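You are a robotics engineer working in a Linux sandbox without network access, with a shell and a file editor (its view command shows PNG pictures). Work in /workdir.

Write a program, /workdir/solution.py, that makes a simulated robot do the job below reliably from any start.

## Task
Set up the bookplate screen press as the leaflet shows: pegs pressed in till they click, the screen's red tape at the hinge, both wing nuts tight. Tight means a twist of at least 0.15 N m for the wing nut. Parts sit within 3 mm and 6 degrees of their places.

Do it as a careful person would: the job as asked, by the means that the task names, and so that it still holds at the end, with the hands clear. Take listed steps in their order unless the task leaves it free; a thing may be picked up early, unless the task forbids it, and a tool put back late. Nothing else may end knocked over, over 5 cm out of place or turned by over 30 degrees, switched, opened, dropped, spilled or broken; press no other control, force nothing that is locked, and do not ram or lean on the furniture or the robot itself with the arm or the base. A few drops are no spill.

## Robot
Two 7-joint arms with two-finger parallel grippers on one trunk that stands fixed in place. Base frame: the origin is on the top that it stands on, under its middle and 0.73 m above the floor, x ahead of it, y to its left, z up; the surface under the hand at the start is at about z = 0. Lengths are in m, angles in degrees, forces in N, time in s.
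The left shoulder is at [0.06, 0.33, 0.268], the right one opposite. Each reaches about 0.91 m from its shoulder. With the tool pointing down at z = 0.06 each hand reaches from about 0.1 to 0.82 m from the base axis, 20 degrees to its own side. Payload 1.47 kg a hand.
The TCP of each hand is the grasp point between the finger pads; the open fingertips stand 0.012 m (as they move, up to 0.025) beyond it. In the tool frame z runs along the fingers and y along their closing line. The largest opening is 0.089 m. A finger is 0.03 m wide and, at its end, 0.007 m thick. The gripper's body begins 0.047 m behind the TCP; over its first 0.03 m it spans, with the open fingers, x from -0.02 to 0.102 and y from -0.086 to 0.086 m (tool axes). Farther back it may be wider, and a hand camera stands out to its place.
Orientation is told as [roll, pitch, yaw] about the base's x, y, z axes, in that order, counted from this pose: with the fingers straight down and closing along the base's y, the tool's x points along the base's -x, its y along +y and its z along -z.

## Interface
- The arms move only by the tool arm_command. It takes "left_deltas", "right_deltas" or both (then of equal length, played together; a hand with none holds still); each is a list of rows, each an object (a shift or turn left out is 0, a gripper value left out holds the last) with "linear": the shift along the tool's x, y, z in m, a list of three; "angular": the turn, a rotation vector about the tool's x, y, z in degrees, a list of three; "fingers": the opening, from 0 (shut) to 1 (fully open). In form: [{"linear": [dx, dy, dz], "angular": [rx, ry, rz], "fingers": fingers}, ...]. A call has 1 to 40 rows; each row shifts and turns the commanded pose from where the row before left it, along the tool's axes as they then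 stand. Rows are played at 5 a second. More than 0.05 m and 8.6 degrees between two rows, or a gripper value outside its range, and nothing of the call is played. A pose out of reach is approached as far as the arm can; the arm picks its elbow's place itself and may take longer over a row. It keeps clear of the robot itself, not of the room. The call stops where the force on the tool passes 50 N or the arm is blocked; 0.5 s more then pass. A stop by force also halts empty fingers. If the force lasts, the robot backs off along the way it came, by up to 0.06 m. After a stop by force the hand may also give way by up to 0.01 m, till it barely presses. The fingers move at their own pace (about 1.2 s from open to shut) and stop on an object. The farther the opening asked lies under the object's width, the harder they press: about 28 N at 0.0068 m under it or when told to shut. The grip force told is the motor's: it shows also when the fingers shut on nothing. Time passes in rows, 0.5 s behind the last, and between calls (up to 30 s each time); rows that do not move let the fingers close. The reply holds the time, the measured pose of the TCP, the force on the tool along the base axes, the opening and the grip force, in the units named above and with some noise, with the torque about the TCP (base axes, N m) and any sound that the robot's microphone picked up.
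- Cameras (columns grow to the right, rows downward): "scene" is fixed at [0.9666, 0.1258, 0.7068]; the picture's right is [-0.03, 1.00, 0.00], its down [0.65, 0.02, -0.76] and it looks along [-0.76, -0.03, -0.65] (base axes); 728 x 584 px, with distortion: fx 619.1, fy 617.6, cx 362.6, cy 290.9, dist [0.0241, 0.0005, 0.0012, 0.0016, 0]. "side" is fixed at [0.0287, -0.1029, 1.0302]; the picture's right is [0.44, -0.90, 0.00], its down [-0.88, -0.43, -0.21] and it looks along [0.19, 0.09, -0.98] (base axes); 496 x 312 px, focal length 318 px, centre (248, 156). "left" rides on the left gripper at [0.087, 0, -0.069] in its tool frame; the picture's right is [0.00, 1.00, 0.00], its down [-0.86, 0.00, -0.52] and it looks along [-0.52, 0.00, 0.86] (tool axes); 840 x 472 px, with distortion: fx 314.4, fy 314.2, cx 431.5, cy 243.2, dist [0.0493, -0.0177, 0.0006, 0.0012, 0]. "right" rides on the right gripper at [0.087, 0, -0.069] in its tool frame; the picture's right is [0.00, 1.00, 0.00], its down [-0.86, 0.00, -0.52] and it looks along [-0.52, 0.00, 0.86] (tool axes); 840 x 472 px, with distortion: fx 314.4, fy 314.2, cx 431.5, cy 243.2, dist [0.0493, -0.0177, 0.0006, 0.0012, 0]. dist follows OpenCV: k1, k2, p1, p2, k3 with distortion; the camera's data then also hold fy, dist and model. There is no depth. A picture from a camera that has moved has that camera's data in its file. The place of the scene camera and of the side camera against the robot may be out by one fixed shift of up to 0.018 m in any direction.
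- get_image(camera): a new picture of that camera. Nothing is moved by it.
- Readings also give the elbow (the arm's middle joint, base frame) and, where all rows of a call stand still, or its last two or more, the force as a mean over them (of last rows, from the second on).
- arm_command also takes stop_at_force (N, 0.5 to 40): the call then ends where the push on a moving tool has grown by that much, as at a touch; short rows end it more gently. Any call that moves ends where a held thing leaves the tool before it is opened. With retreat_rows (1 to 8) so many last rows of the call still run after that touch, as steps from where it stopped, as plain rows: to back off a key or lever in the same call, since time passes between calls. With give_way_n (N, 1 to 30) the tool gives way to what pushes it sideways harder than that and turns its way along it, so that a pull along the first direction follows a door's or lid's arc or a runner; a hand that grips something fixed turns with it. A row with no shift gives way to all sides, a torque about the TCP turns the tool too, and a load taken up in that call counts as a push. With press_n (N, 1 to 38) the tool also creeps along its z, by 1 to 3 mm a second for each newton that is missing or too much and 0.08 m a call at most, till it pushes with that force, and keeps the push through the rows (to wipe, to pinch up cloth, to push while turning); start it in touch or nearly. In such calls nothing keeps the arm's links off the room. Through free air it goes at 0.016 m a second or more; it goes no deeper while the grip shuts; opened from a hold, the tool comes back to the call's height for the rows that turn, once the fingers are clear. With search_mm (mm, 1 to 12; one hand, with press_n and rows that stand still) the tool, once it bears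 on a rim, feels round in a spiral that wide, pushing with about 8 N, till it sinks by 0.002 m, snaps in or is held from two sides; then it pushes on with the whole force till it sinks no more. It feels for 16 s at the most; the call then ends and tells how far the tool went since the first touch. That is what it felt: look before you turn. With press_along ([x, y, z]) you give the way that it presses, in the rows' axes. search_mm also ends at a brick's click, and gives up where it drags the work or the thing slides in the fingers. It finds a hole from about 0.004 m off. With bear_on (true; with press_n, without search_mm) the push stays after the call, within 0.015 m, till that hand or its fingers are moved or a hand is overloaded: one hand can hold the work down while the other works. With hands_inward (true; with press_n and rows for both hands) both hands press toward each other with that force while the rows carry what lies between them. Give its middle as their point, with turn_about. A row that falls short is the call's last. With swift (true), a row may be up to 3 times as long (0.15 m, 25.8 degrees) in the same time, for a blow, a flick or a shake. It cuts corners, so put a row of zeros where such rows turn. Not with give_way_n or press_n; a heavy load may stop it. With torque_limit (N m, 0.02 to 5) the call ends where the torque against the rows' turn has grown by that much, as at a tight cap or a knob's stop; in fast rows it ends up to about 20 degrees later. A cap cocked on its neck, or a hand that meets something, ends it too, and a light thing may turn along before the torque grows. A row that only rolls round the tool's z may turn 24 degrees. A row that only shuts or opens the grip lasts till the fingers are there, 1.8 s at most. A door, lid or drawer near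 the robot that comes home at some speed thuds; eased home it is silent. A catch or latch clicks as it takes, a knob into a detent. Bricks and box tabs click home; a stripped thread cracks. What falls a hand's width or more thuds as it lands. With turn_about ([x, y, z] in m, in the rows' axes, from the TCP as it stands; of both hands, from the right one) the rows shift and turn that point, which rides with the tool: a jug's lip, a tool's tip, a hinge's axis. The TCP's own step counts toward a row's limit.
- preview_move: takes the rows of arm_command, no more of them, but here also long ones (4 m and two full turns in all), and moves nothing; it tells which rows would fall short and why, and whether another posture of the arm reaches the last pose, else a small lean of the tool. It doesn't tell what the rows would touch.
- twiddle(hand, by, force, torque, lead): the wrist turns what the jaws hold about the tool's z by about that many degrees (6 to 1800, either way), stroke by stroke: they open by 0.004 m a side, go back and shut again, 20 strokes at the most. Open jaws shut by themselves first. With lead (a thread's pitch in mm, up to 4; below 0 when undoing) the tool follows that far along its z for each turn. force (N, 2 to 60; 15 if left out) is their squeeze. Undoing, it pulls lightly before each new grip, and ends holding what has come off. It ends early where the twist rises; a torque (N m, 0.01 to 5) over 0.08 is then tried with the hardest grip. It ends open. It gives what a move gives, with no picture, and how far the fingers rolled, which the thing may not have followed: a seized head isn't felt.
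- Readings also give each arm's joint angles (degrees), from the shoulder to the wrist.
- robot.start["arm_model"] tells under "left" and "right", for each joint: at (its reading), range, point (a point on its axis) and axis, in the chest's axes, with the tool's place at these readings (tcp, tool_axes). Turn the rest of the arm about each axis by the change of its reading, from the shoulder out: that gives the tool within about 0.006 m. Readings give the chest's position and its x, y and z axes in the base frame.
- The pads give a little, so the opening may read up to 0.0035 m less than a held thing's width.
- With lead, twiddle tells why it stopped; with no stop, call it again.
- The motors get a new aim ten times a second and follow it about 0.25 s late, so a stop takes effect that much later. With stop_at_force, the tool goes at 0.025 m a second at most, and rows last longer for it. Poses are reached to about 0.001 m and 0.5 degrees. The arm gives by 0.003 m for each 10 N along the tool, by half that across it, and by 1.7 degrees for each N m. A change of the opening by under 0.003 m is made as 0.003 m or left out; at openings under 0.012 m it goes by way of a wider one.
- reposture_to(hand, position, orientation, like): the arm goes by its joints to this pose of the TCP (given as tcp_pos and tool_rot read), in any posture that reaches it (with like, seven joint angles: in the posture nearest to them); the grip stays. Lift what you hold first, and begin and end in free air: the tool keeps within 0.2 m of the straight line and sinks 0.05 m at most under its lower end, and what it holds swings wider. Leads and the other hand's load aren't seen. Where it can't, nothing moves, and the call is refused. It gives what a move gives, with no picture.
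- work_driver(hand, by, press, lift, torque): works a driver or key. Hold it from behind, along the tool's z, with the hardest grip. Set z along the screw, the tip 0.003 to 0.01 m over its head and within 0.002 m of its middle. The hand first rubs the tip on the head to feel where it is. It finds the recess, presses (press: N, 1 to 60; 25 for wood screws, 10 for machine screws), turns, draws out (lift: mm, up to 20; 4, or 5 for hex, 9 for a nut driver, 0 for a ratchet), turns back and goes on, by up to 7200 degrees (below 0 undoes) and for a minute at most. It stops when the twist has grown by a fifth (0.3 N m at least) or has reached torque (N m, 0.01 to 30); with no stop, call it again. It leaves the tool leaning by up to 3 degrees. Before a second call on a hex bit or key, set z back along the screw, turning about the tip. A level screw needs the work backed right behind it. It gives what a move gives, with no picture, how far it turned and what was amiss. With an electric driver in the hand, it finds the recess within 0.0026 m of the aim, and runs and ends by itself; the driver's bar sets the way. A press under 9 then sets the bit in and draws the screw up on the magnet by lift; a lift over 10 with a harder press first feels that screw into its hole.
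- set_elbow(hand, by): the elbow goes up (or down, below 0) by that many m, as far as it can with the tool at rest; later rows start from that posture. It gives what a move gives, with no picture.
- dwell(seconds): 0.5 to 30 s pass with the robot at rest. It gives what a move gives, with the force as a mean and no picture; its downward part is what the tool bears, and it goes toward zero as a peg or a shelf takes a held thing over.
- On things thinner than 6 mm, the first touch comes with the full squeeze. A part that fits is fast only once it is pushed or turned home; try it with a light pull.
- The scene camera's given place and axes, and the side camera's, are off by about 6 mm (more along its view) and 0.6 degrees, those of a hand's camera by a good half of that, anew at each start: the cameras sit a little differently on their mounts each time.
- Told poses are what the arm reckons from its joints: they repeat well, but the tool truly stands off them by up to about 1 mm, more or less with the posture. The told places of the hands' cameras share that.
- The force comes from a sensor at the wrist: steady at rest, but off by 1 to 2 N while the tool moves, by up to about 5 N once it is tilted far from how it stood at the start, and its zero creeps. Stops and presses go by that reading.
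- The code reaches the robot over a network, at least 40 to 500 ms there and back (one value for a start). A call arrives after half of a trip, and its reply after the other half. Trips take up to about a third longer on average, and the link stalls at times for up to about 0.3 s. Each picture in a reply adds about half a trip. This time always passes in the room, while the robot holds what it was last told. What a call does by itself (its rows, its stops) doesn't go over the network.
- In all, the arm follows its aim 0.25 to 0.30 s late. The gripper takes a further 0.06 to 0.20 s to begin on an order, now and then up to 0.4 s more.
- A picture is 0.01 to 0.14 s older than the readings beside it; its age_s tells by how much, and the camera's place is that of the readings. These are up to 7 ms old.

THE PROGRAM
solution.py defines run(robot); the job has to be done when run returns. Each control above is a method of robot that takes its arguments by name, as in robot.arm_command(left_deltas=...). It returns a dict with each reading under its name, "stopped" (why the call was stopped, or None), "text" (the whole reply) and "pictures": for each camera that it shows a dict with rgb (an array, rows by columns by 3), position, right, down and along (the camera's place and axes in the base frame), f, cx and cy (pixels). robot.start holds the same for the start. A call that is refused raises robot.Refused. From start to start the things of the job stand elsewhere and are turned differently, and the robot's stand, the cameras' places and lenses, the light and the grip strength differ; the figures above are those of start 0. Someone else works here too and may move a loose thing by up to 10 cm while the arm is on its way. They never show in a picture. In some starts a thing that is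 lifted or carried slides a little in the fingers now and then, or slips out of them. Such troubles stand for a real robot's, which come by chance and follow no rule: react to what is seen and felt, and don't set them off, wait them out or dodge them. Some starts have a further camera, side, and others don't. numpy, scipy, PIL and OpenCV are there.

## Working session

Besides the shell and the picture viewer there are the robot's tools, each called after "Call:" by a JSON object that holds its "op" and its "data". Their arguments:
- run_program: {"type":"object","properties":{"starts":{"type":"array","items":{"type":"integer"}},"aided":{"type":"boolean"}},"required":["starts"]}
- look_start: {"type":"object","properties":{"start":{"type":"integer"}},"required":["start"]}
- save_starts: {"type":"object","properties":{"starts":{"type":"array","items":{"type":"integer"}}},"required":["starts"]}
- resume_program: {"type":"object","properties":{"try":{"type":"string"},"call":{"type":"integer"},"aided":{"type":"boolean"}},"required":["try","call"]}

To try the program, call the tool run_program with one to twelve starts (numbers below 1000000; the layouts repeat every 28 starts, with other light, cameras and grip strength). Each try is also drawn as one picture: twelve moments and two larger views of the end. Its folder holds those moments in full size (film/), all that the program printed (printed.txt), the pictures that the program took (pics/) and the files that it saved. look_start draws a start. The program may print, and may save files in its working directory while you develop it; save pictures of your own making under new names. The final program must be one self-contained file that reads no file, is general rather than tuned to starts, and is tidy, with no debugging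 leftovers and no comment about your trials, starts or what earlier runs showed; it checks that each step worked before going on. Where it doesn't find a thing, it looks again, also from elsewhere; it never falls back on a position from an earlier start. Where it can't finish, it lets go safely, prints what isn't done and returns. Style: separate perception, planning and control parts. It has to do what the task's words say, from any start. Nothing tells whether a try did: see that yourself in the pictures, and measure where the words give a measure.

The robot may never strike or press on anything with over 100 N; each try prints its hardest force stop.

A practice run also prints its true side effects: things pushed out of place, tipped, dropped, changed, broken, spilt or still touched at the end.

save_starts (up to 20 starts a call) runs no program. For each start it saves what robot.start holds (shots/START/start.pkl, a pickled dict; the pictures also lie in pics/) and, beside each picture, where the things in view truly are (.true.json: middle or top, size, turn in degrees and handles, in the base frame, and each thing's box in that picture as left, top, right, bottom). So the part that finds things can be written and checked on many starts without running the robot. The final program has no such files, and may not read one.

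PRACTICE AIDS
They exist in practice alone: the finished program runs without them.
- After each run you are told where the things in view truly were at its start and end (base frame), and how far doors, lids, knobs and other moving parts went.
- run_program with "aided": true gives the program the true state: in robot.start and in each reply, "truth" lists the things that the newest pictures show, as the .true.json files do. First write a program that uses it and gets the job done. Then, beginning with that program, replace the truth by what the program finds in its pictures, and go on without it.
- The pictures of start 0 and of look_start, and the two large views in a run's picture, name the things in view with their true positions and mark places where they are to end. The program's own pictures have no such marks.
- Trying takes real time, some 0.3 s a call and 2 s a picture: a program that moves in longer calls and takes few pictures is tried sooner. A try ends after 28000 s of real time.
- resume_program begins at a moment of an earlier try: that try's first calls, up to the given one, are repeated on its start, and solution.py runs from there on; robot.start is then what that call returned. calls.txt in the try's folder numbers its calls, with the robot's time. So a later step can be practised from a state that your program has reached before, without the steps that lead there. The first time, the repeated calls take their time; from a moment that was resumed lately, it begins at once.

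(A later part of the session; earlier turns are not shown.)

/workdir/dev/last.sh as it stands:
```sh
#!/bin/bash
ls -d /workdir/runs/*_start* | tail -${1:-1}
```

```bash
cd /workdir && cat src/32_choice.py && cat src/90_run.py && cat dev/mk.sh && cat dev/build.sh
```

```text
STAND_OFF = 45 * MM
LIFT = 16 * MM
HOVER = 10 * MM
HANDOVER_GAP = 9 * MM
DEAREST = 3.0


def raised(pose, height):
    return shift(z=height) @ pose


def backed(tool, distance):
    return tool @ shift(z=-distance)


def way_out(tool):
    """The poses through which a part is lifted: straight up, then back along the fingers."""
    return [raised(tool, LIFT), backed(raised(tool, LIFT), STAND_OFF - LIFT)]


def load_skin(load):
    """Points on a held part, in the tool frame."""
    shape = load.kind.shape
    return transform(load.pose, np.vstack([shape.corners, *shape.dabs.values()]))


def all_round(kind, choices):
    """Some grasps in each of the turns that leave a kind of thing looking the same."""
    return [replace(grasp, tips=twin @ grasp.tips) for grasp in choices for twin in kind.twins]


def from_above(tool):
    """Whether the fingers point down well enough, and close level enough, to work on a table."""
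    return tool[2, 2] < -0.45 and abs(tool[2, 1]) < 0.3


def nominal_load(kind, grasp):
    return Load(kind, invert(grasp.tool), grasp.width)


def seating_tools(load, seat):
    """The tool poses with which a held part sits in a seat."""
    return [seat @ twin @ invert(load.pose) for twin in load.kind.twins]


def nearest(poses, pose):
    """Of some poses, the one that is turned least from another."""
    return max(poses, key=lambda other: np.trace(other[:3, :3].T @ pose[:3, :3]))


@dataclass
class Plan:
    """A tool pose that was chosen for one arm.

    A pick also has its grasp, and tells whether the other hand is to take the thing over and
    whether there is room to draw it back along the fingers.
    """
    side: str
    tool: np.ndarray
    joints: np.ndarray
    opening: float
    cost: float
    grasp: Grasp = None
    passed_on: bool = False
    draws_back: bool = True


def cheapest_of(plans):
    return min(filter(None, plans), key=lambda plan: plan.cost, default=None)


class Planner:
    """Chooses tool poses for one arm: easy to reach and with room round the hand.

    Poses near the shunned ones, which have failed before, count as dearer.
    """

    def __init__(self, side, kinematics, blocks, shunned=()):
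        self.side, self.kinematics, self.shunned = side, kinematics, shunned
        self.for_links, self.for_load = Obstacles(blocks), Obstacles(blocks + kinematics.column())
        self.for_hand = Obstacles(self.for_load.blocks + kinematics.keep_out())
        self.mast = Obstacles(MAST)

    def crowding(self, way, joints, opening):
        """Zero where the arm has plenty of room along some poses, infinite where it has none.

        The joints are those of the first and the last pose.
        """
        fingers, body = hand_skin(opening)
        if any(self.for_hand.clearance(transform(pose, fingers), enough=2 * MM) < 0.8 * MM
               for pose in way):
            return np.inf
        links = self.kinematics.link_spheres(joints)
        room = min(self.for_links.clearance(links, Kinematics.LINK_RADIUS),
                   *[self.for_hand.clearance(transform(pose, body)) for pose in way])
        if room < 4 * MM:
            return np.inf
        beside = self.for_hand.clearance(transform(raised(way[0], 5 * MM), fingers), enough=7 * MM)
        berth = min(self.mast.clearance(transform(way[0], body), enough=65 * MM) - 20 * MM,
                    self.mast.clearance(links, Kinematics.LINK_RADIUS))
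        return (max(0, 1 - beside / (7 * MM)) + max(0, 1 - room / (25 * MM))
                + 0.7 * np.clip((45 * MM - berth) / (15 * MM), 0, 1))

    def cheapest(self, ways, openings, costs=0.0, limit=np.inf, allowed=lambda way: True,
                 choices=None):
        """The best of some ways, each a list of poses of which the first is the goal, or None.

        Of a way's openings the first is the best; the others are for lack of room. The choices
        are the grasps that belong to the ways.
        """
        if not len(ways):
            return None
        ways, openings = np.array(ways), np.minimum(MAX_OPENING, openings).round(3)
        openings = np.broadcast_to(openings, (len(ways), openings.shape[-1]))
        joints, reached = self.kinematics.solve(ways[:, 0])
        ends, also_reached = self.kinematics.solve(ways[:, -1], joints)
        strains = np.maximum(self.kinematics.strain(joints), self.kinematics.strain(ends))
        costs = np.where(reached & also_reached & (strains < 1), costs + 1.5 * strains, np.inf)
        for failed in self.shunned:
            costs += [2 * close(way[0], failed, 20 * MM, 12) for way in ways]
        best = None
        for k in np.argsort(costs):
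            if costs[k] >= limit:
                break
            for rank, opening in enumerate(openings[k] if allowed(ways[k]) else ()):
                cost = (costs[k] + 0.3 * rank ** 2
                        + self.crowding(ways[k], [joints[k], ends[k]], opening))
                if cost < limit:
                    limit = cost
                    best = Plan(self.side, ways[k, 0], joints[k], opening, cost, choices and choices[k])
                if cost < costs[k] + 0.4:
                    break
        return best

    def sight(self, target, distance, yaw, lean):
        """A pose from which the camera has a free view of a point, if possible the one asked."""
        def unhidden(way):
            eye = transform(way[0], CAMERA_SEAT)
            points = level_grid(target + (0, 0, 10 * MM), 12 * MM, 12 * MM).reshape(-1, 3)
            return not any(block.hides(points, eye).any() and block.distance(target) > 8 * MM
                           for block in self.for_load.blocks)

        swerves = list(itertools.product(range(-160, 181, 20), (0, -15, 15, 30)))
        ways = [[sight_pose(target, distance, yaw + round_by, lean + lean_by)]
                for round_by, lean_by in swerves]
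        return self.cheapest(ways, [MAX_OPENING], np.abs(swerves).sum(1) / 150, allowed=unhidden)

    def pick(self, thing, choices, limit=np.inf, near=None):
        """The best way to apply one of some grasps to a thing, if need be near a given tool pose."""
        def has_room(tool, stage):
            lifted = points + (way_out(tool)[stage] - tool)[:3, 3]
            return self.for_load.clearance(lifted, enough=4 * MM) > needed

        pose, points = thing.level_pose, load_skin(thing)
        beside = self.for_load.clearance(points + 4 * MM * UP, enough=4 * MM)
        needed = np.clip(beside - 0.7 * MM, -2 * MM, 3 * MM)
        choices = [grasp for grasp in choices if from_above(tool := pose @ grasp.tool)
                   and (near is None or close(tool, near, 12 * MM, 12))]
        ways = [[backed(tool, STAND_OFF * share) for share in (0, 0.4, 1)] + way_out(tool)
                for tool in (pose @ grasp.tool for grasp in choices)]
        openings = [grasp.width + grasp.slack + np.array([14, 7, 4]) * MM for grasp in choices]
        plan = self.cheapest(ways, openings, np.array([grasp.cost for grasp in choices]), limit,
                             lambda way: has_room(way[0], 0), choices)
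        return plan and replace(plan, draws_back=has_room(plan.tool, 1))

    def put(self, load, seat):
        """The best way to set a held part into a seat."""
        ways = [[raised(tool, (load.kind.rims[0] + HOVER) * share) for share in (0, 0.5, 1)]
                for tool in seating_tools(load, seat)]
        return self.cheapest(ways, load.width + np.array([8, 4]) * MM)

    def set_down(self, load, like, places, costs):
        """The best way to lay a held part on one of some places, the same way up as in a pose."""
        shape = load.kind.shape
        rest = shift(*-transform(like, shape.middle)[:2],
                     -transform(like, shape.corners)[:, 2].min()) @ like
        tool = rest @ invert(load.pose)
        lowest = transform(tool, np.vstack(finger_boxes(load.width))).min(0)[2]
        tools = [shift(*place) @ turn("z", yaw) @ raised(tool, max(MM, 1.5 * MM - lowest))
                 for place in places for yaw in range(0, 360, 30)]
        return self.cheapest([[tool, *way_out(tool)] for tool in tools],
                             load.width + np.array([14, 7]) * MM, np.repeat(costs, 12))

    def screw(self, nut):
        """The tool pose halfway through a stroke of half a turn on a nut; the camera faces out."""
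        away = nut[:3, 3] - self.kinematics.base
        tool = (shift(*nut[:3, 3]) @ turn("z", 180 + np.degrees(np.arctan2(away[1], away[0])))
                @ NUT_GRIP.tool)
        way = [tool @ turn("z", angle) for angle in (0, -45, 45, -90, 90)]
        return self.cheapest([way], [WING_ROOM])


def hands_fit(giver_opening, taker, taker_opening):
    """The room between two hands at a handover; taker is one tool's pose in the other's frame."""
    giver = Obstacles([Block.around(np.eye(4), corners)
                       for corners in finger_boxes(giver_opening) + HAND_BOXES])
    fingers, body = hand_skin(taker_opening)
    return min(min(giver.clearance(transform(backed(taker, back), fingers)),
                   giver.clearance(transform(backed(taker, back), body)) - 8 * MM)
               for back in (0, 15 * MM, STAND_OFF))


def plan_handover(giver, taker, load, seat):
    """Plans for two arms by which a held part passes to a grasp that can seat it, or None."""
    options = []
    for grasp in (grasp for grasp in load.kind.puts if slant(grasp.tips) < 20):
        put = taker.put(nominal_load(load.kind, grasp), seat)
        for twin in load.kind.twins if put else ():
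            other = load.pose @ twin @ grasp.tool
            if np.abs(other[:3, 1]).max() > 0.992:
                room = hands_fit(load.width + HANDOVER_GAP, other, grasp.width + HANDOVER_GAP)
                blind = other[2, 0] < -0.5
                if room > MM:
                    options.append((put.cost + grasp.cost + blind - min(room / (10 * MM), 0.5),
                                    other, grasp))
    best, least = None, np.inf
    for cost, other, grasp in sorted(options, key=lambda option: option[0])[:4]:
        give, take = meeting(giver, taker, load, other, grasp)
        if give and (total := cost + give.cost + take.cost) < least:
            best, least = (give, replace(take, grasp=grasp, cost=total)), total
    return best


def meeting(giver, taker, load, other, grasp):
    """Where two hands best meet, both slanting down, with the taker at a pose on the giver."""
    across = np.array([0, 0, 1]) - other[:3, 2]
    up = -np.array([0, 0, 1]) - other[:3, 2]
    up = up if np.linalg.norm(up) > 0.3 else np.array([1.0, 0, 0])
    axes = np.array([across, np.cross(up, across), np.cross(across, np.cross(up, across))])
    frame = rigid((axes / np.linalg.norm(axes, axis=1, keepdims=True)).T,
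                  transform(load.pose, load.kind.shape.middle))
    toward = 90 * np.sign(taker.kinematics.base[1])
    tools = np.array([shift(x, y, z) @ turn("z", toward + yaw) @ turn("x", roll) @ invert(frame)
                      for x in (0.2, 0.26, 0.32) for y in (-0.08, 0, 0.08) for z in (0.11, 0.15)
                      for yaw in (-50, -25, 0, 25, 50) for roll in (-25, 0, 25)])
    costs = tools[:, 2, 3]
    for planner, poses in ((giver, tools), (taker, tools @ other)):
        joints, reached = planner.kinematics.solve(poses)
        costs = costs + np.where(reached, planner.kinematics.strain(joints), np.inf)
    best, least = (None, None), 2.5
    for tool in tools[np.argsort(costs)[:40]]:
        plans = [planner.cheapest([[pose, backed(pose, 2 * STAND_OFF)]],
                                  [width + HANDOVER_GAP], limit=min(least, 1.5))
                 for planner, pose, width in ((giver, tool, load.width),
                                              (taker, tool @ other, grasp.width))]
        if all(plans) and (cost := sum(plan.cost for plan in plans)) < least:
            best, least = plans, cost
        if least < 0.4:
            break
    return best


def plan_fetch(planners, thing, seat):
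    """The pick with which a thing can be brought to a seat, by one hand if possible, or None."""
    kind, best, least = thing.kind, None, DEAREST
    for grasp in sorted(kind.puts, key=lambda grasp: grasp.cost):
        for planner in planners:
            pick = planner.pick(thing, all_round(kind, [grasp]), least)
            put = pick and planner.put(nominal_load(kind, grasp), seat)
            if put and pick.cost + put.cost < least:
                best, least = pick, pick.cost + put.cost
    if best:
        return best
    for grasp in kind.takes:
        for planner, other in (planners, planners[::-1]):
            pick = planner.pick(thing, all_round(kind, [grasp]), least)
            passing = pick and plan_handover(planner, other, nominal_load(kind, grasp), seat)
            if passing and pick.cost + passing[1].cost < least:
                best, least = replace(pick, passed_on=True), pick.cost + passing[1].cost
    return best


def loose_grasps(thing):
    """Grasps from all round that will do for moving a thing, though they may turn it a little."""
    corners = transform(thing.level_pose, thing.kind.shape.corners)
    height = max(corners[:, 2].min() + 1.3 * MM, corners[:, 2].max() - 30 * MM)
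    _, sides, along = cv2.minAreaRect(np.float32(corners[:, :2] / MM))
    along += 90 * (sides[1] > sides[0])
    end = np.clip(max(sides) / 2 - 8, 0, 18)
    leans = LEANS + (-37, 37, -45, 45, -60, 60)
    for skew in range(-90, 90, 15):
        base = shift(*thing.middle[:2], height) @ turn("z", along + skew)
        span = 2 * np.abs(transform(invert(base), corners)[:, 1]).max() / MM
        width = min(span, max(sides) if abs(skew) > 60 else min(sides))
        places = [(0, leans), (-10, [0]), (10, [0])] + [(-end, leans), (end, leans)] * (not skew)
        for offset, its_leans in places if span < MAX_OPENING / MM - 7 else ():
            yield from grasps(invert(thing.level_pose) @ base @ at(offset), width, its_leans,
                              BOTH_WAYS, span / min(sides) - 1 + abs(offset) / 30, span - width + 1)


def righting(thing):
    """The turn that tips a thing toward upright if none of its grasps suits the way it lies."""
    kind, pose = thing.kind, thing.level_pose
    if any(from_above(tool := pose @ grasp.tool) and slant(tool) < 40
           for grasp in all_round(kind, [*kind.puts, *kind.takes])):
        return np.eye(4)
    axis = np.cross(pose[:3, 2], UP) if pose[2, 2] > -0.7 else pose[:3, 0] * (1, 1, 0)
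    angle = min(np.arccos(pose[2, 2]), np.radians(75))
    return nudge(np.r_[0, 0, 0, angle * axis / np.linalg.norm(axis)])


def plan_shift(planners, thing):
    """The best pick with which a thing can be moved to another place on the table, or None."""
    tipped, choices = righting(thing) @ thing.level_pose, []
    for grasp in [*all_round(thing.kind, thing.kind.puts), *loose_grasps(thing)]:
        if from_above(tool := tipped @ grasp.tool):
            choices.append(replace(grasp, cost=grasp.cost + slant(tool) / 90))
    return cheapest_of(planner.pick(thing, choices) for planner in planners)


def free_places(planners, bench, kind, shun):
    """Roomy places on the table within easy reach of both arms, away from a point, with costs."""
    grid, blocks = bench.grid, bench.blocks() + bench.walls
    blocks += [block for planner in planners for block in planner.kinematics.column()]
    room = np.min([block.distance(grid + (0, 0, height)) for block in blocks
                   for height in (5 * MM, 90 * MM)], axis=0)
    room = np.minimum(room, bench.inset(grid)) - kind.shape.radius
    reaches = np.array([np.linalg.norm((grid - planner.kinematics.base)[:, :2], axis=1)
                        for planner in planners])
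    costs = (2 * np.maximum(0, 1 - room / (55 * MM)) + 10 * np.maximum(0, 0.27 - reaches.min(0))
             + 2 * np.maximum(0, reaches.max(0) - 0.6) + 3 * np.maximum(0, reaches.min(0) - 0.5))
    away = np.linalg.norm((grid - shun)[:, :2], axis=1) - kind.shape.radius
    fit = (room > 12 * MM) & (away > 40 * MM)
    order = np.flatnonzero(fit)[np.argsort(costs[fit])][:30]
    return grid[order], costs[order]


def probe_offsets(radius):
    """Small shifts round a middle, the middle first, with which to feel for a hole."""
    angles = np.radians([0, 180, 60, 240, 120, 300])
    return [np.zeros(2), *(radius * np.c_[np.cos(angles), np.sin(angles)])]


def run(robot):
    job = Job(robot)
    steps = list(job.steps())
    while steps and job.attempt(*steps[0]):
        steps.pop(0)
    job.finish()
    print("Not done: " + ", ".join(name for name, _ in steps) if steps else "The press is set up.")
#!/bin/bash
# mk.sh [state file] [last step] [extra tail]
cd /workdir; R=None; [ -n "$1" ] && [ "$1" != - ] && R="'/workdir/$1'"
echo "RESUME=$R; LAST=${2:-99}" > /tmp/cfg.py
cat $(ls src/*.py | grep -v 90_run) dev/rec.py /tmp/cfg.py dev/spy.py $3 > solution.py; python3 -m py_compile solution.py
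python3 dev/lint.py
#!/bin/bash
cd /workdir; cat src/*.py "$@" > solution.py; python3 -m py_compile solution.py
```

```bash
cd /workdir && cat src/40_control.py && cat src/12_parts.py
```

```text
# ======================================================================================
# Control
# ======================================================================================

class Hand:
    """One arm with its gripper and camera. It keeps track of its aim, the commanded pose."""
    ROW_SHIFT, ROW_TURN, CALL_ROWS = 40 * MM, 8.0, 40
    HOP = 40.0
    STIFFNESS = 2 / MM
    TWIST_GIVE = 1.7
    TOUCH = 8.0

    def __init__(self, robot, side):
        self.robot, self.side, self.sign = robot, side, 1 if side == "left" else -1
        self.kinematics, self.camera = Kinematics(robot.start, side), Camera()
        self.reply, self.load, self.tare, self.twist_tare = robot.start, None, np.zeros(3), 0.0
        self.aim = self.pose
        self.park = shift(0.2, self.sign * 0.52, 0.26) @ turn("z", self.sign * 100) @ DOWN
        self.parked_blocks = self.kinematics.blocks(self.kinematics.solve(self.park)[0][0],
                                                    self.park, MAX_OPENING, Kinematics.BERTH)

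    # ---- Readings

    def _reading(self, name):
        return np.array(self.reply[f"{self.side}_{name}"], float)

    @property
    def pose(self):
        rotation = Rotation.from_euler("xyz", self._reading("tool_rot"), degrees=True).as_matrix()
        return rigid(rotation, self._reading("tcp_pos")) @ DOWN

    @property
    def joints(self):
        return self._reading("joint angles")

    @property
    def opening(self):
        return float(self._reading("grip_width"))

    @property
    def force(self):
        return self._reading("force") - self.tare

    @property
    def twist(self):
        return float(self._reading("moment")[2]) - self.twist_tare

    @property
    def clicked(self):
        return "snap" in str(self.reply.get("heard"))

    def blocks(self, berth=0.0):
        return self.kinematics.blocks(self.joints, self.pose, self.opening, berth)

    def load_blocks(self):
        return self.load.kind.shape.blocks(self.pose @ self.load.pose) if self.load else []

    def holds(self, grasp):
        """Whether the fingers have stopped on the thing of a grasp; with slack, it may have turned."""
        least = grasp.width / 3 if grasp.slack else max(grasp.width / 2, grasp.width - 4 * MM)
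        return least < self.opening < grasp.width + grasp.slack + 2.5 * MM

    @property
    def has_lost_load(self):
        return self.opening < min(self.load.width / 2, 10 * MM)

    def check_load(self):
        if self.has_lost_load:
            raise Trouble(f"the {self.load.kind.name} slipped out of the fingers")

    # ---- Free moves

    def _send(self, rows, **options):
        self.reply = self.robot.arm_command(**{f"{self.side}_deltas": rows}, **options)

    def follow(self, poses, step=ROW_SHIFT, twist=ROW_TURN, **options):
        """Moves through some poses; tells whether nothing stopped the hand."""
        marks = [self.aim]
        for goal in poses:
            start, (distance, angle) = marks[-1], gap(marks[-1], goal)
            count = max(1, int(np.ceil(max(distance / step, angle / twist) - 1e-6)))
            marks += [blend(start, goal, (k + 1) / count) for k in range(count)]
        rows = [dict(zip(("linear", "angular"), (part.tolist() for part in difference(a, b))))
                for a, b in zip(marks, marks[1:])]
        for first in range(0, len(rows), self.CALL_ROWS):
            self._send(rows[first:first + self.CALL_ROWS], **options)
            if self.reply["stopped"] or any("out of reach" in key for key in self.reply):
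                self.aim = self.pose
                return False
        self.aim = poses[-1]
        return True

    def move(self, *poses, **options):
        """Moves through some poses, and makes sure of it."""
        if not self.follow(poses, **options):
            self._check_arrival(poses[-1])

    def _check_arrival(self, goal):
        if self.reply["stopped"]:
            if self.load:
                self.check_load()
            raise Trouble(f"the {self.side} hand was {self.reply['stopped']}")
        if not close(self.pose, goal, 4 * MM, 3):
            self.aim = self.pose
            raise Trouble(f"the {self.side} hand did not reach its goal")

    def sweep(self, way, goal):
        """Goes along a way of postures to a goal pose, in short hops."""
        hops = np.vstack([np.linspace(a, b, int(Router.swing(a, b) / self.HOP) + 2)[1:]
                          for a, b in zip(way, way[1:])])
        poses = [*self.kinematics.forward(hops)[0][:-1], goal]
        for start, joints, pose in zip([way[0], *hops], hops, poses):
            self._hop(start, joints, pose)
        self.settle(1.5 * MM)

    def _hop(self, start, joints, pose):
        """Goes from one posture to another by the joints; in close quarters, by rows instead."""
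        angles = Rotation.from_matrix((pose @ DOWN)[:3, :3]).as_euler("xyz", degrees=True)
        try:
            self.reply = self.robot.reposture_to(hand=self.side, position=pose[:3, 3].tolist(),
                                                 orientation=angles.tolist(), like=joints.tolist())
        except self.robot.Refused:
            self.move(*self.kinematics.forward(np.linspace(start, joints, 9)[1:-1])[0], pose)
        else:
            self.aim = self.pose if self.reply["stopped"] else pose
            self._check_arrival(pose)

    def settle(self, tolerance=0.8 * MM):
        """Corrects what the tool is off its aim in free air."""
        goal = self.aim
        for _ in range(3):
            distance, angle = gap(self.pose, goal)
            if distance < tolerance and angle < 0.5:
                break
            self.aim = blend(goal, self.pose, 1.0 if distance > 1.5 * MM else 0.6)
            self.move(goal)
            self.aim = goal

    def grip(self, opening):
        if abs(opening - self.opening) > 1.5 * MM:
            self._send([{"fingers": float(np.clip(opening / MAX_OPENING, 0, 1))}])

    def rest(self):
        """Comes to rest in free air and takes what the wrist then bears as no force."""
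        self.reply = self.robot.dwell(seconds=0.5)
        self.tare, self.twist_tare = self._reading("force"), self._reading("moment")[2]

    def look(self, others):
        self.rest()
        picture = self.robot.get_image(camera=self.side)["pictures"][self.side]
        return View(picture, self.pose, self.opening, self.camera,
                    [*others, *self.kinematics.column()])

    # ---- Moves that expect a touch

    def advance(self, goal):
        """Goes straight to a pose unless it touches something; returns how far it fell short."""
        if self.follow([goal], step=5 * MM, stop_at_force=self.TOUCH):
            return 0.0
        return gap(self.pose, goal)[0]

    def take(self, tool, grasp, name):
        """Goes the last way to a tool pose and shuts the fingers on the thing there."""
        opening = self.opening
        self.move(backed(tool, min(STAND_OFF, gap(self.pose, tool)[0])))
        short = self.advance(backed(tool, 8 * MM))
        if not short:
            self.settle(1.0 * MM)
            short = self.advance(tool)
        if short > 2.5 * MM:
            raise Trouble(f"the fingers were held up on their way to the {name}")
        self.grip(0)
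        if not self.holds(grasp):
            self.grip(opening)
            raise Trouble(f"the fingers did not close on the {name}")

    def let_go(self, opening):
        """Takes the push off what the fingers hold, opens them and rises clear."""
        self.load = None
        self.relax()
        self.grip(opening)
        self.move(raised(self.aim, 10 * MM), step=5 * MM)
        self.move(raised(self.aim, STAND_OFF - 10 * MM))

    def lower(self, goal, limit):
        """Steps down onto a pose till it meets a force or hears a click; returns its height over it.

        In free air the tool is kept over the goal; in touch it gives way to side forces, and goes
        against the outward creep of an arm that pushes down.
        """
        inward = (self.kinematics.base - goal[:3, 3])[:2]
        inward /= np.linalg.norm(inward)
        for _ in range(70):
            force, miss = self.force, (goal - self.pose)[:3, 3]
            if force[2] > limit or miss[2] > 5 * MM:
                break
            if np.linalg.norm(force) < 1.2:
                drop, side = 2 * MM, 0.5 * miss[:2] * (np.linalg.norm(miss[:2]) > 0.4 * MM)
            else:
                drop, side = 1.2 * MM, 0.7 * force[:2] / self.STIFFNESS
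                side += 0.5 * drop * inward * (force[2] > 2)
            self.move(shift(*side, -drop) @ self.aim)
            if self.clicked:
                break
        return self.pose[2, 3] - goal[2, 3]

    def relax(self, push=1.0):
        """Gives way till only a light push downward is left."""
        for _ in range(4):
            excess = self.force - (0, 0, push)
            if np.linalg.norm(excess * (0.5, 0.5, 1)) < 1.8:
                break
            drift = self.pose[:3, 3] - self.aim[:3, 3]
            share = 1 - push / max(push, self.force[2])
            step = share * drift if self.force[2] > 5 else excess * (0.2 * MM, 0.2 * MM, 0.4 * MM)
            self.move(shift(*step) @ self.aim)

    def roll(self, angle, lead, torque):
        """Turns a nut along its thread; tells whether it met the torque on the way."""
        self.follow([self.aim @ shift(z=lead * part / 360) @ turn("z", part)
                     for part in (angle / 2, angle)], twist=18, torque_limit=torque)
        if self.reply["stopped"] and "torque" not in self.reply["stopped"]:
            raise Trouble(f"the {self.side} hand was stopped ({self.reply['stopped']})")
        return bool(self.reply["stopped"])

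    def regrip(self, angle, opening):
        """Opens the fingers, rolls by an angle and shuts them again."""
        self.relax()
        self.grip(opening)
        self.move(self.aim @ turn("z", angle / 2), self.aim @ turn("z", angle), twist=23)
        self.grip(0)

    def wrench(self, angle, torque):
        """Turns a nut on by small steps, up to an angle; tells whether it took the torque."""
        for _ in range(int(angle / 4)):
            if self.twist < torque:
                self.move(self.aim @ turn("z", 4))
        twist = self.twist
        self.move(self.aim @ turn("z", -self.TWIST_GIVE * twist))
        return twist >= torque


class Rig:
    """Both arms among the things on the bench; while one works, the other is parked."""

    def __init__(self, robot):
        self.hands = {side: Hand(robot, side) for side in ("left", "right")}
        self.bench = Bench(min(-0.42, self.hands["right"].pose[1, 3] - 0.14))
        self.shunned = []

    def other(self, hand):
        return self.hands["right" if hand.side == "left" else "left"]

    def surroundings(self, but=None):
        return self.bench.blocks(but) + self.bench.walls + [TABLE]

    def planner(self, hand, but=None, also=()):
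        blocks = [*self.surroundings(but), *self.other(hand).parked_blocks, *also]
        return Planner(hand.side, hand.kinematics, blocks, self.shunned)

    def planners(self, but=None, also=()):
        return [self.planner(hand, but, also) for hand in self.hands.values()]

    def handiest(self, plans):
        """The cheapest of some plans if the way there is counted, too."""
        return min(filter(None, plans), default=None,
                   key=lambda plan: plan.cost + gap(self.hands[plan.side].pose, plan.tool)[0])

    def move(self, hand, goal, joints=None):
        """Brings a hand to a pose by a clear way, with the other hand staying where it is."""
        other = self.other(hand)
        blocks = self.surroundings() + other.blocks(Kinematics.BERTH) + other.load_blocks()
        points = np.vstack([*hand_skin(round(hand.opening, 3), coarse=True),
                            *([load_skin(hand.load)] if hand.load else [])])
        posture = hand.kinematics.solve(goal, joints)[0][0]
        way = Router(hand.kinematics, blocks, points, hand.joints, posture).route()
        if way is None:
            raise Trouble(f"there is no clear way for the {hand.side} hand")
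        hand.sweep(way, goal)

    def park(self, hand):
        if gap(hand.pose, hand.park)[0] > 10 * MM:
            self.move(hand, hand.park)

    def travel(self, hand, goal, joints=None):
        self.park(self.other(hand))
        self.move(hand, goal, joints)

    def look(self, hand):
        return hand.look(self.other(hand).blocks())

    def measure_load(self, hand, height_known=False):
        """Measures how a hand holds its load; returns the picture.

        If the load seems to have slid, it is seen once more against another background.
        """
        views = [self.look(hand)]
        hand.check_load()
        pose = fit_load(views, hand.load, height_known)
        if not close(pose, hand.load.pose, 2.5 * MM, 4):
            aim = hand.aim
            hand.advance(raised(aim, 20 * MM))
            views.append(self.look(hand))
            hand.move(aim)
            pose = fit_load(views, hand.load, height_known)
        hand.load.pose = pose
        return views[0]

    def view_of(self, target, distance, yaw, lean, hands=None):
        """A picture of a point from about the given direction, or None if no hand can take it."""
        hands = hands or [hand for hand in self.hands.values() if not hand.load]
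        plan = self.handiest([self.planner(hand).sight(target, distance, yaw, lean)
                              for hand in hands])
        if plan is None:
            return None
        hand = self.hands[plan.side]
        self.travel(hand, plan.tool, plan.joints)
        return self.look(hand)


# ---- The loose things

@dataclass(eq=False)
class Grasp:
    """A way to hold a part: the frame between the fingertips in the part's frame.

    The slack is what a part that lies askew between the fingers adds to its width.
    """
    tips: np.ndarray
    width: float
    cost: float = 0.0
    slack: float = 0.0

    @property
    def tool(self):
        return self.tips @ shift(z=-finger_reach(self.width))


def grasps(base, width, leans=(0,), yaws=(0,), cost=0.0, slack=0.0):
    """The grasps at one place; base lies between the fingertips with its z toward the hand.

    A leaning pad keeps its lower corner level with the base and close to it.
    """
    found = []
    for yaw, lean in itertools.product(yaws, leans):
        corner = min(PAD_HALF_WIDTH, 2.5 * MM / np.tan(np.radians(abs(lean) + 1e-6)))
        tips = (base @ turn("z", yaw) @ shift(x=np.sign(lean) * corner) @ turn("y", lean)
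                @ shift(x=-np.sign(lean) * PAD_HALF_WIDTH) @ DOWN)
        found.append(Grasp(tips, width * MM, cost + abs(lean) / 50, slack * MM))
    return found


@dataclass(eq=False)
class Kind:
    """A kind of loose thing.

    paint:    the colour by which it is looked for
    rests:    its poses at rest over the table's origin
    period:   the least turn about its z that leaves it looking the same
    spreads:  how far it may lie off a guess at such a pose, along (mm) and about (degrees) each axis
    clarity:  the least match of its outline that is believed
    seats:    its places on the press, in the board's frame
    rims:     heights above a seat at which it catches if it is off to one side, the top one first
    play:     the height above a seat at which a light push leaves it
    puts:     grasps with which it can be set into a seat
    takes:    further grasps, which call for the other hand to take it over
    """
    name: str
    shape: Shape
    paint: str
    rests: list
    period: float = 360
    spreads: tuple = (5, 5, 0.5, 0.5, 0.5, 8)
    clarity: float = 0.5
    seats: list = ()
    rims: tuple = ()
    play: float = 0.0
    puts: list = ()
    takes: list = ()

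    @property
    def twins(self):
        """The turns that leave it looking the same."""
        return [turn("z", yaw) for yaw in np.arange(0, 360, self.period)]


def at(x=0.0, y=0.0, z=0.0):
    return shift(x * MM, y * MM, z * MM)


ROUND = 15
LEANS = (0, -15, 15, -30, 30)
BOTH_WAYS = (0, 180)
ON_ITS_SIDE = turn("x", 90)
UPSIDE_DOWN = turn("x", 180)
FROM_THE_SIDE = invert(ON_ITS_SIDE)


def bevelled(radius, height):
    return turned((radius - 0.7, 0), (radius, 0.7), (radius, height - 0.7), (radius - 0.7, height))


def peg(paint, radius, height, holes):
    """A peg's frame lies on its axis under its head."""
    shape = Shape(1.5, (paint, bevelled(radius, height)),
                  ("steel", drum(2.5, (-9.6, 0), sides=12)))
    shank = FROM_THE_SIDE @ turn("z", 90) @ at(x=17, z=-5)
    return Kind(f"{paint} peg", shape, paint, period=ROUND,
                rests=[at(z=14), at(z=radius) @ ON_ITS_SIDE, at(z=height) @ UPSIDE_DOWN],
                seats=[shift(*hole) for hole in holes], rims=(10 * MM,), play=4 * MM,
                puts=grasps(at(z=5), 2 * radius, LEANS),
                takes=grasps(shank, 6, yaws=BOTH_WAYS) + grasps(at(z=-2) @ UPSIDE_DOWN, 6))


def wing(side):
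    contour = [(5, 0.6), (9.4, 1.8), (18, 10.4), (18.1, 18.5), (12, 19.4), (5, 11.6)]
    return np.array([(side * x, y, z) for x, z in contour for y in (-1.5, 1.5)]) * MM


YELLOW_PEG = peg("yellow", 7, 13, YELLOW_HOLES)
BLACK_PEG = peg("black", 8, 14, BLACK_HOLES)
PEGS = YELLOW_PEG, BLACK_PEG
PLATEN = Kind(
    "platen", Shape(3, ("teal", box((-29, 29), (-46, 46), (0.3, 11.7))),
                    (None, spot(3.35, 11.7, (0, 36))), (None, spot(3.35, 11.7, (0, -36)))),
    "teal", [at()], period=180, seats=[at(-122, 0, 20)], rims=(13 * MM, 6 * MM),
    puts=grasps(at(z=2), 58, LEANS, [90]))
SCREEN = Kind(
    "screen", Shape(5, ("pine", box((55, 75), (-85, 85), (0.3, 19.7))),
                    ("pine", box((-75, -55), (-85, 85), (0.3, 19.7))),
                    ("pine", box((-55, 55), (65, 85), (0.3, 19.7))),
                    ("pine", box((-55, 55), (-85, -65), (0.3, 19.7))),
                    ("blue", box((-55, 55), (-65, 65), (0, 0.5))),
                    ("red", box((55, 72.8), (-22, 22), (19.7, 20)))),
    "blue", [at()], seats=[at(-122.6, 0, 34)], rims=(9 * MM,),
    puts=[grasp for bar in (at(0, 75, 4), at(0, -75, 4), at(-65, 0, 4) @ turn("z", 90))
          for grasp in grasps(bar, 20, LEANS, BOTH_WAYS)])
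JAW = Kind(
    "jaw", Shape(2, ("red", box((-31.8, 21.8), (-11.9, 11.9), (0.2, 7.8))),
                 ("red", box((14.2, 21.8), (-11.9, 11.9), (-19.8, 0.2))), (None, spot(3.5, 7.8))),
    "red", [at(z=12.8) @ turn("y", -23), at(z=26), at(z=12) @ ON_ITS_SIDE,
            at(z=12) @ FROM_THE_SIDE, at(z=8) @ UPSIDE_DOWN],
    spreads=(5, 5, 2, 4, 4, 8), seats=[shift(*stud) @ at(z=54) for stud in STUDS],
    rims=(30 * MM, 7 * MM), puts=grasps(at(z=2), 24, LEANS, BOTH_WAYS))
SPACER = Kind(
    "spacer", Shape(1.5, ("white", drum(8.1, (0.75, 8.25))), (None, spot(3.25, 8.25))),
    "white", [at(), at(z=8) @ ON_ITS_SIDE], period=ROUND, clarity=0.62,
    seats=[shift(*stud) @ at(z=62) for stud in STUDS], rims=(22 * MM,),
    puts=grasps(at(z=1.4), 16, LEANS))
NUT = Kind(
    "wing nut", Shape(1.5, ("steel", drum(6.8, (0.2, 10.8))), ("steel", wing(1)),
                      ("steel", wing(-1)), (None, spot(3.2, 10.8))),
    "steel", [at(), at(z=19.5) @ UPSIDE_DOWN,
              *(at(z=7) @ ON_ITS_SIDE @ turn("z", roll) for roll in (0, -18, 18))],
    period=180, clarity=0.4,
    seats=[shift(*stud) @ at(z=71) for stud in STUDS], rims=(13 * MM,), play=6.7 * MM,
    puts=grasps(at(z=2), 14, LEANS) + grasps(at(z=2), 14, yaws=(-14, 14), cost=0.3),
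    takes=grasps(FROM_THE_SIDE @ turn("z", 90) @ at(x=-8, z=-6.7), 36, yaws=BOTH_WAYS))
NUT_GRIP, = grasps(at(z=3), 14)
WING_ROOM = 46 * MM
THREAD_LEAD = 1.2 * MM
SQUEEGEE = Kind(
    "squeegee", Shape(3, ("beech", np.vstack([box((-44.8, 44.8), (-8, 8), (22, 49.5)),
                                              box((-42, 42), (-5.2, 5.2), [52])])),
                      ("orange", box((-44.8, 44.8), (-2.9, 2.9), (0, 22)))),
    "orange", [at(), at(z=8) @ ON_ITS_SIDE], period=180, spreads=(5, 5, 1.5, 3, 3, 8), clarity=0.45,
    seats=[shift(*SLOT)], rims=(12 * MM,),
    puts=[grasp for x in (0, -12, 12, -25, 25)
          for grasp in grasps(at(x, 0, 36), 16, LEANS, cost=abs(x) / 60)],
    takes=[grasp for x in (-32, 32)
           for grasp in grasps(FROM_THE_SIDE @ at(x, -26, -5.5), 52, yaws=BOTH_WAYS)])
RACK = Kind("peg rack", Shape(5, ("pine", box((-90, 48), (-57, 29), (0, 14))),
                              ("pine", box((52, 90), (-54, 58), (0, 5))),
                              ("pine", box((61, 83), (-50, 54), (5, 21)))),
            "pine", [at()], clarity=0.55)
JAW_REST = Kind("jaw rest", Shape(5, ("pine", box((-62, 62), (-30, 30), (0, 6))),
                                  ("pine", box((-62, 62), (-30, -10), (6, 26)))),
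                "pine", [at()], clarity=0.6)


@dataclass(eq=False)
class Load:
    """A thing in a hand: its pose in the tool frame and the opening at which it is held.

    The rest is a pose in which it can be let go of.
    """
    kind: Kind
    pose: np.ndarray
    width: float
    rest: np.ndarray = None


STEPS = [YELLOW_PEG, BLACK_PEG, PLATEN, SCREEN, JAW, SPACER, NUT, SQUEEGEE]
```

```bash
cd /workdir && cat dev/spy.py && cat dev/inject.py && cat dev/nt.sh && cat dev/ctx.sh && cat dev/lib3.py
```

```text
KINDS={k.name:k for k in STEPS+[RACK,JAW_REST]}
class Pk(pickle.Pickler):
    def persistent_id(s,o): return ('K',o.name) if isinstance(o,Kind) else None
class Up(pickle.Unpickler):
    def persistent_load(s,p): return KINDS[p[1]]
    def find_class(s,m,n): return globals()[n] if n in('Thing','Block','Camera','Load') else super().find_class(m,n)
def plain(o): return {k:v for k,v in o.__dict__.items()}
def dump_state(job,robot,k):
    b=job.bench; B=lambda L:[(x.pose,x.half,x.radius) for x in L]; T=lambda L:[(t.kind.name,t.pose,t.score,t.floor) for t in L]
    st=dict(k=k,t=robot.last['t'],n=robot.n,board=b.board,table=b.table,leaflet=B(b.leaflet),seen=b.seen,loose=T(b.loose),fitted=T(b.fitted),
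            hands={s:(h.camera.mount,h.camera.white,h.aim) for s,h in job.rig.hands.items()},start={a:robot.start[a] for a in('arm_model','chest axes','chest position')})
    pickle.dump(st,open(f'state{k}.pkl','wb'))
def load_state(job,st):
    b=job.bench; b.set_board(st['table']); b.board=st['board']; b.leaflet=[Block(*x) for x in st['leaflet']]; b.seen=st['seen']
    b.loose[:]=[Thing(KINDS[n],p,s,(),f) for n,p,s,f in st['loose']]; b.fitted[:]=[Thing(KINDS[n],p,s,(),f,min(KINDS[n].seats,key=lambda S:gap(S,p)[0]),True) for n,p,s,f in st['fitted']]
    for s,h in job.rig.hands.items(): h.camera.mount,h.camera.white,h.aim=st['hands'][s]
def pz(T): return f"{T[:3,3]*1e3} h{heading(T):.1f} s{slant(T):.1f}"
def dz(a,b): l,r=difference(a,b); return f"{l*1e3}{r}"
def spy(robot):
    G=globals()
    def wrap(owner,name,post=None,pre=None):
        f=G[name] if owner is None else getattr(owner,name)
        def g(*a,**k):
            x=pre(*a,**k) if pre else None; t=time.process_time(); r=f(*a,**k)
            if post: robot.note(name,post(r,x,*a,**k),f'cpu{time.process_time()-t:.1f}')
            return r
        if owner is None: G[name]=g
        else: setattr(owner,name,g)
    def tr(kind,P):
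        key={'jaw':'clamp','wing nut':'wing','yellow peg':'yellow','black peg':'black'}.get(kind.name,kind.name)
        c=[t for t in robot.truth or [] if key in t['name']]
        if not c: return ''
        t=min(c,key=lambda t:np.linalg.norm(np.array(t['centre'])-P)); return f"TRUE d{(P-t['centre'])*1e3} y{t.get('yaw')} t{t.get('tilt')}"
    wrap(None,'fit_load',lambda r,x,v,l,*a:f"{l.kind.name} v{len(v)} {a} {dz(l.pose,r)} {tr(l.kind,transform(v[-1].tool@r,l.kind.shape.middle))}")
    wrap(None,'fit_offered',lambda r,x,v,k,p:f"{dz(p,r)} {tr(k,transform(r,k.shape.middle))}")
    wrap(Bench,'measure_board',lambda r,x,b,*a,**k:'NONE' if r is None else f"{dz(x,r)} {pz(r)} e{Fitter(BOARD,r,a[0],b.fitted_blocks()+b.loose_blocks()+list(a[1] if len(a)>1 else [])).judge(r).edge:.2f}",lambda b,*a,**k:b.board)
    wrap(Bench,'remeasure',lambda r,x,b,t,v:f"{t.kind.name} {r} {dz(x[0],t.pose)} sc{x[1]:.2f}>{t.score:.2f} {'roll%.0f'%t.roll if t.roll else ''} {tr(t.kind,t.middle)}",lambda b,t,v:(t.pose,t.score))
    wrap(Bench,'inspect',lambda r,x,b,p,v:f"{p.kind.name} {r} {dz(p.seat,p.pose)} {tr(p.kind,transform(b.board,p.middle))}")
    wrap(Hand,'wrench',lambda r,x,h,*a:f"{r} in {robot.n-x} calls, left {h.twist:.2f}",lambda *a:robot.n)
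    def routed(r,x,R):
        if r is None: pickle.dump((R.ends,R.points,[(b.pose,b.half,b.radius) for b in R.for_links.blocks],R.kinematics.base),open(f'noway{robot.n}.pkl','wb'))
        return f"{r and len(r)} {R.end_rooms*1e3} {R.ends[1].round()}"
    wrap(Router,'route',routed)
    wrap(Bench,'forget',lambda r,x,b,t:f"{t.kind.name} {t.middle*1e3}")
    wrap(Bench,'discover',lambda r,x,b,v:' '.join(f"{t.kind.name}{(t.middle*1e3).round()}{t.score:.2f}" for t in b.loose if t not in x)+' missing:'+','.join(k.name for k in STEPS if b.missing(k)),lambda b,v:list(b.loose))
    wrap(Handler,'pick_up',None,lambda s,t,p:robot.note('PICK',t.kind.name,t.middle*1e3,p.side,f'cost{p.cost:.1f} slant{slant(p.tool):.0f} open{p.opening*1e3:.0f}'))
    wrap(Handler,'hand_over',None,lambda *a:robot.note('HANDOVER'))
    wrap(Handler,'lay_down',None,lambda *a:robot.note('LAYDOWN'))
    wrap(Hand,'lower',lambda r,x,h,g,l,*a,**k:f"limit{l} above{r*1e3:.1f} off{(h.pose-g)[:2,3]*1e3} F{h.force} click{int(h.clicked)}")
    if 'more_spies' in G: more_spies(robot,wrap,tr)
def run(robot):
    robot=Rec(robot); st=None; t0=time.time()
    if RESUME:
        st=pickle.load(open(RESUME,'rb')); robot.start={**robot.start,**st['start']}; robot.n=st['n']
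    spy(robot); job=Job(robot); P=print
    globals()['print']=lambda *a:(P(*a),robot.note('PRINT',*a))
    try:
        if st: load_state(job,st)
        if st and isinstance(st['k'],str):
            st['k']=int(st['k'][:-1]); kind=KINDS[list(job.steps())[st['k']+1][0].rstrip(' 123')]; h=max(job.rig.hands.values(),key=lambda h:gap(h.pose,h.park)[0])
            job.bench.lose(kind,h.pose[:3,3]); job.recover()
        for k,(name,action) in enumerate(job.steps()):
            if st and k<=st['k']: continue
            if k>LAST: break
            robot.tag=name; robot.note('STEP',k,name); globals().update(JOB=job,KK=k)
            if not job.attempt(name,action): P('GAVE UP',name); break
            dump_state(job,robot,k); robot.note('STATE',k,'call',robot.n)
        job.finish()
    except BaseException: P(traceback.format_exc()[-700:])
    finally: robot.save(); P(f'real {time.time()-t0:.0f}s cpu {time.process_time():.0f}s')
# practice only: opens the fingers during some carries, to exercise the recovery code
def more_spies(robot,wrap,tr):
    if RESUME: return
    seed=int(robot.start['pictures']['left']['rgb'].sum())%100000; rng=np.random.default_rng(seed)
    names=['yellow peg 2','black peg 1','platen','screen','jaw 1','jaw 2','spacer 1','spacer 2','wing nut 1','wing nut 2','squeegee']
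    todo=set(rng.choice(names,3,replace=False)); sweep,hop=Hand.sweep,Hand._hop; S={'n':-1}
    def new_sweep(h,way,goal):
        S['n']=-1
        if h.load and robot.tag in todo:
            n=sum(int(Router.swing(a,b)/Hand.HOP)+1 for a,b in zip(way,way[1:])); S['n']=int(rng.choice([1,n,n,max(1,n-1),int(rng.integers(1,n+1))])); todo.discard(robot.tag)
        return sweep(h,way,goal)
    def new_hop(h,*a):
        hop(h,*a); S['n']-=1
        if S['n']==0 and h.load:
            robot.note('INJECT',h.load.kind.name,h.pose[:3,3]*1e3); h.grip(h.opening+8*MM); h.grip(0)
            dump_state(JOB,robot,f"{KK-1}d"); robot.note('STATE',f"{KK-1}d",'call',robot.n); h.check_load()
    Hand.sweep,Hand._hop=new_sweep,new_hop
#!/bin/bash
# notes of a run
d=${D:-$(/workdir/dev/last.sh)}
grep '^#' $d/trace.txt | sed -e 's/  */ /g; s/\[ /[/g; s/ \]/]/g; s/^# //; s/ cpu0\.[0-9]//' | grep -v '^discover missing:$' | cut -c1-${W:-220}
#!/bin/bash
# ctx.sh RUN PATTERN [before] [after] : trace lines round a pattern
grep -B${3:-6} -A${4:-2} -m${M:-99} "$2" /workdir/runs/$1/trace.txt | sed -e "s/  */ /g; s/M\[[^]]*\]//; s/ {}//g; s/like\[[^]]*\]//; s/\[ /[/g; s/ \]/]/g; s/, / /g; s/arm_c //; s/ cpu0\.[0-9]//; s/{'stop_at_force': 8.0}/saf/; s/  */ /g" | cut -c1-${W:-260}
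exec(open('/workdir/dev/lib2.py').read())
import subprocess,time
exec(open('/workdir/dev/spy.py').read())
def last(): return '/workdir/'+subprocess.check_output('/workdir/dev/last.sh').decode().strip().replace('/workdir/','')
class FakeRobot:
    Refused=KeyError
    def __init__(s,st): s.start=st
def restore(d,k):
    st=pickle.load(open(f'{d}/state{k}.pkl','rb')); job=Job(FakeRobot({**start(int(d.split('start')[-1])%28),**st['start']})); load_state(job,st); return job
class Pics:
    def __init__(s,d,job): s.d=d; s.log=[p for f in sorted(glob.glob(d+'/log*.pkl')) for p in pickle.load(open(f,'rb'))]; s.job=job
    def __getitem__(s,i):
        p=dict(s.log[i]); h=p['hand']; r=p['read']; p['rgb']=cv2.imdecode(p.pop('png'),1); H=s.job.rig.hands[h]; O=s.job.rig.other(H); H.reply=O.reply=r
        v=View(p,H.pose,H.opening,H.camera,O.blocks()+H.kinematics.column()); v.read=r; v.tag=p['tag']; v.side=h; v.truth=p.get('truth'); v.n=p['n']; return v
def near(b,x,y): return min(b.loose,key=lambda t:np.hypot(t.middle[0]*1e3-x,t.middle[1]*1e3-y))
```

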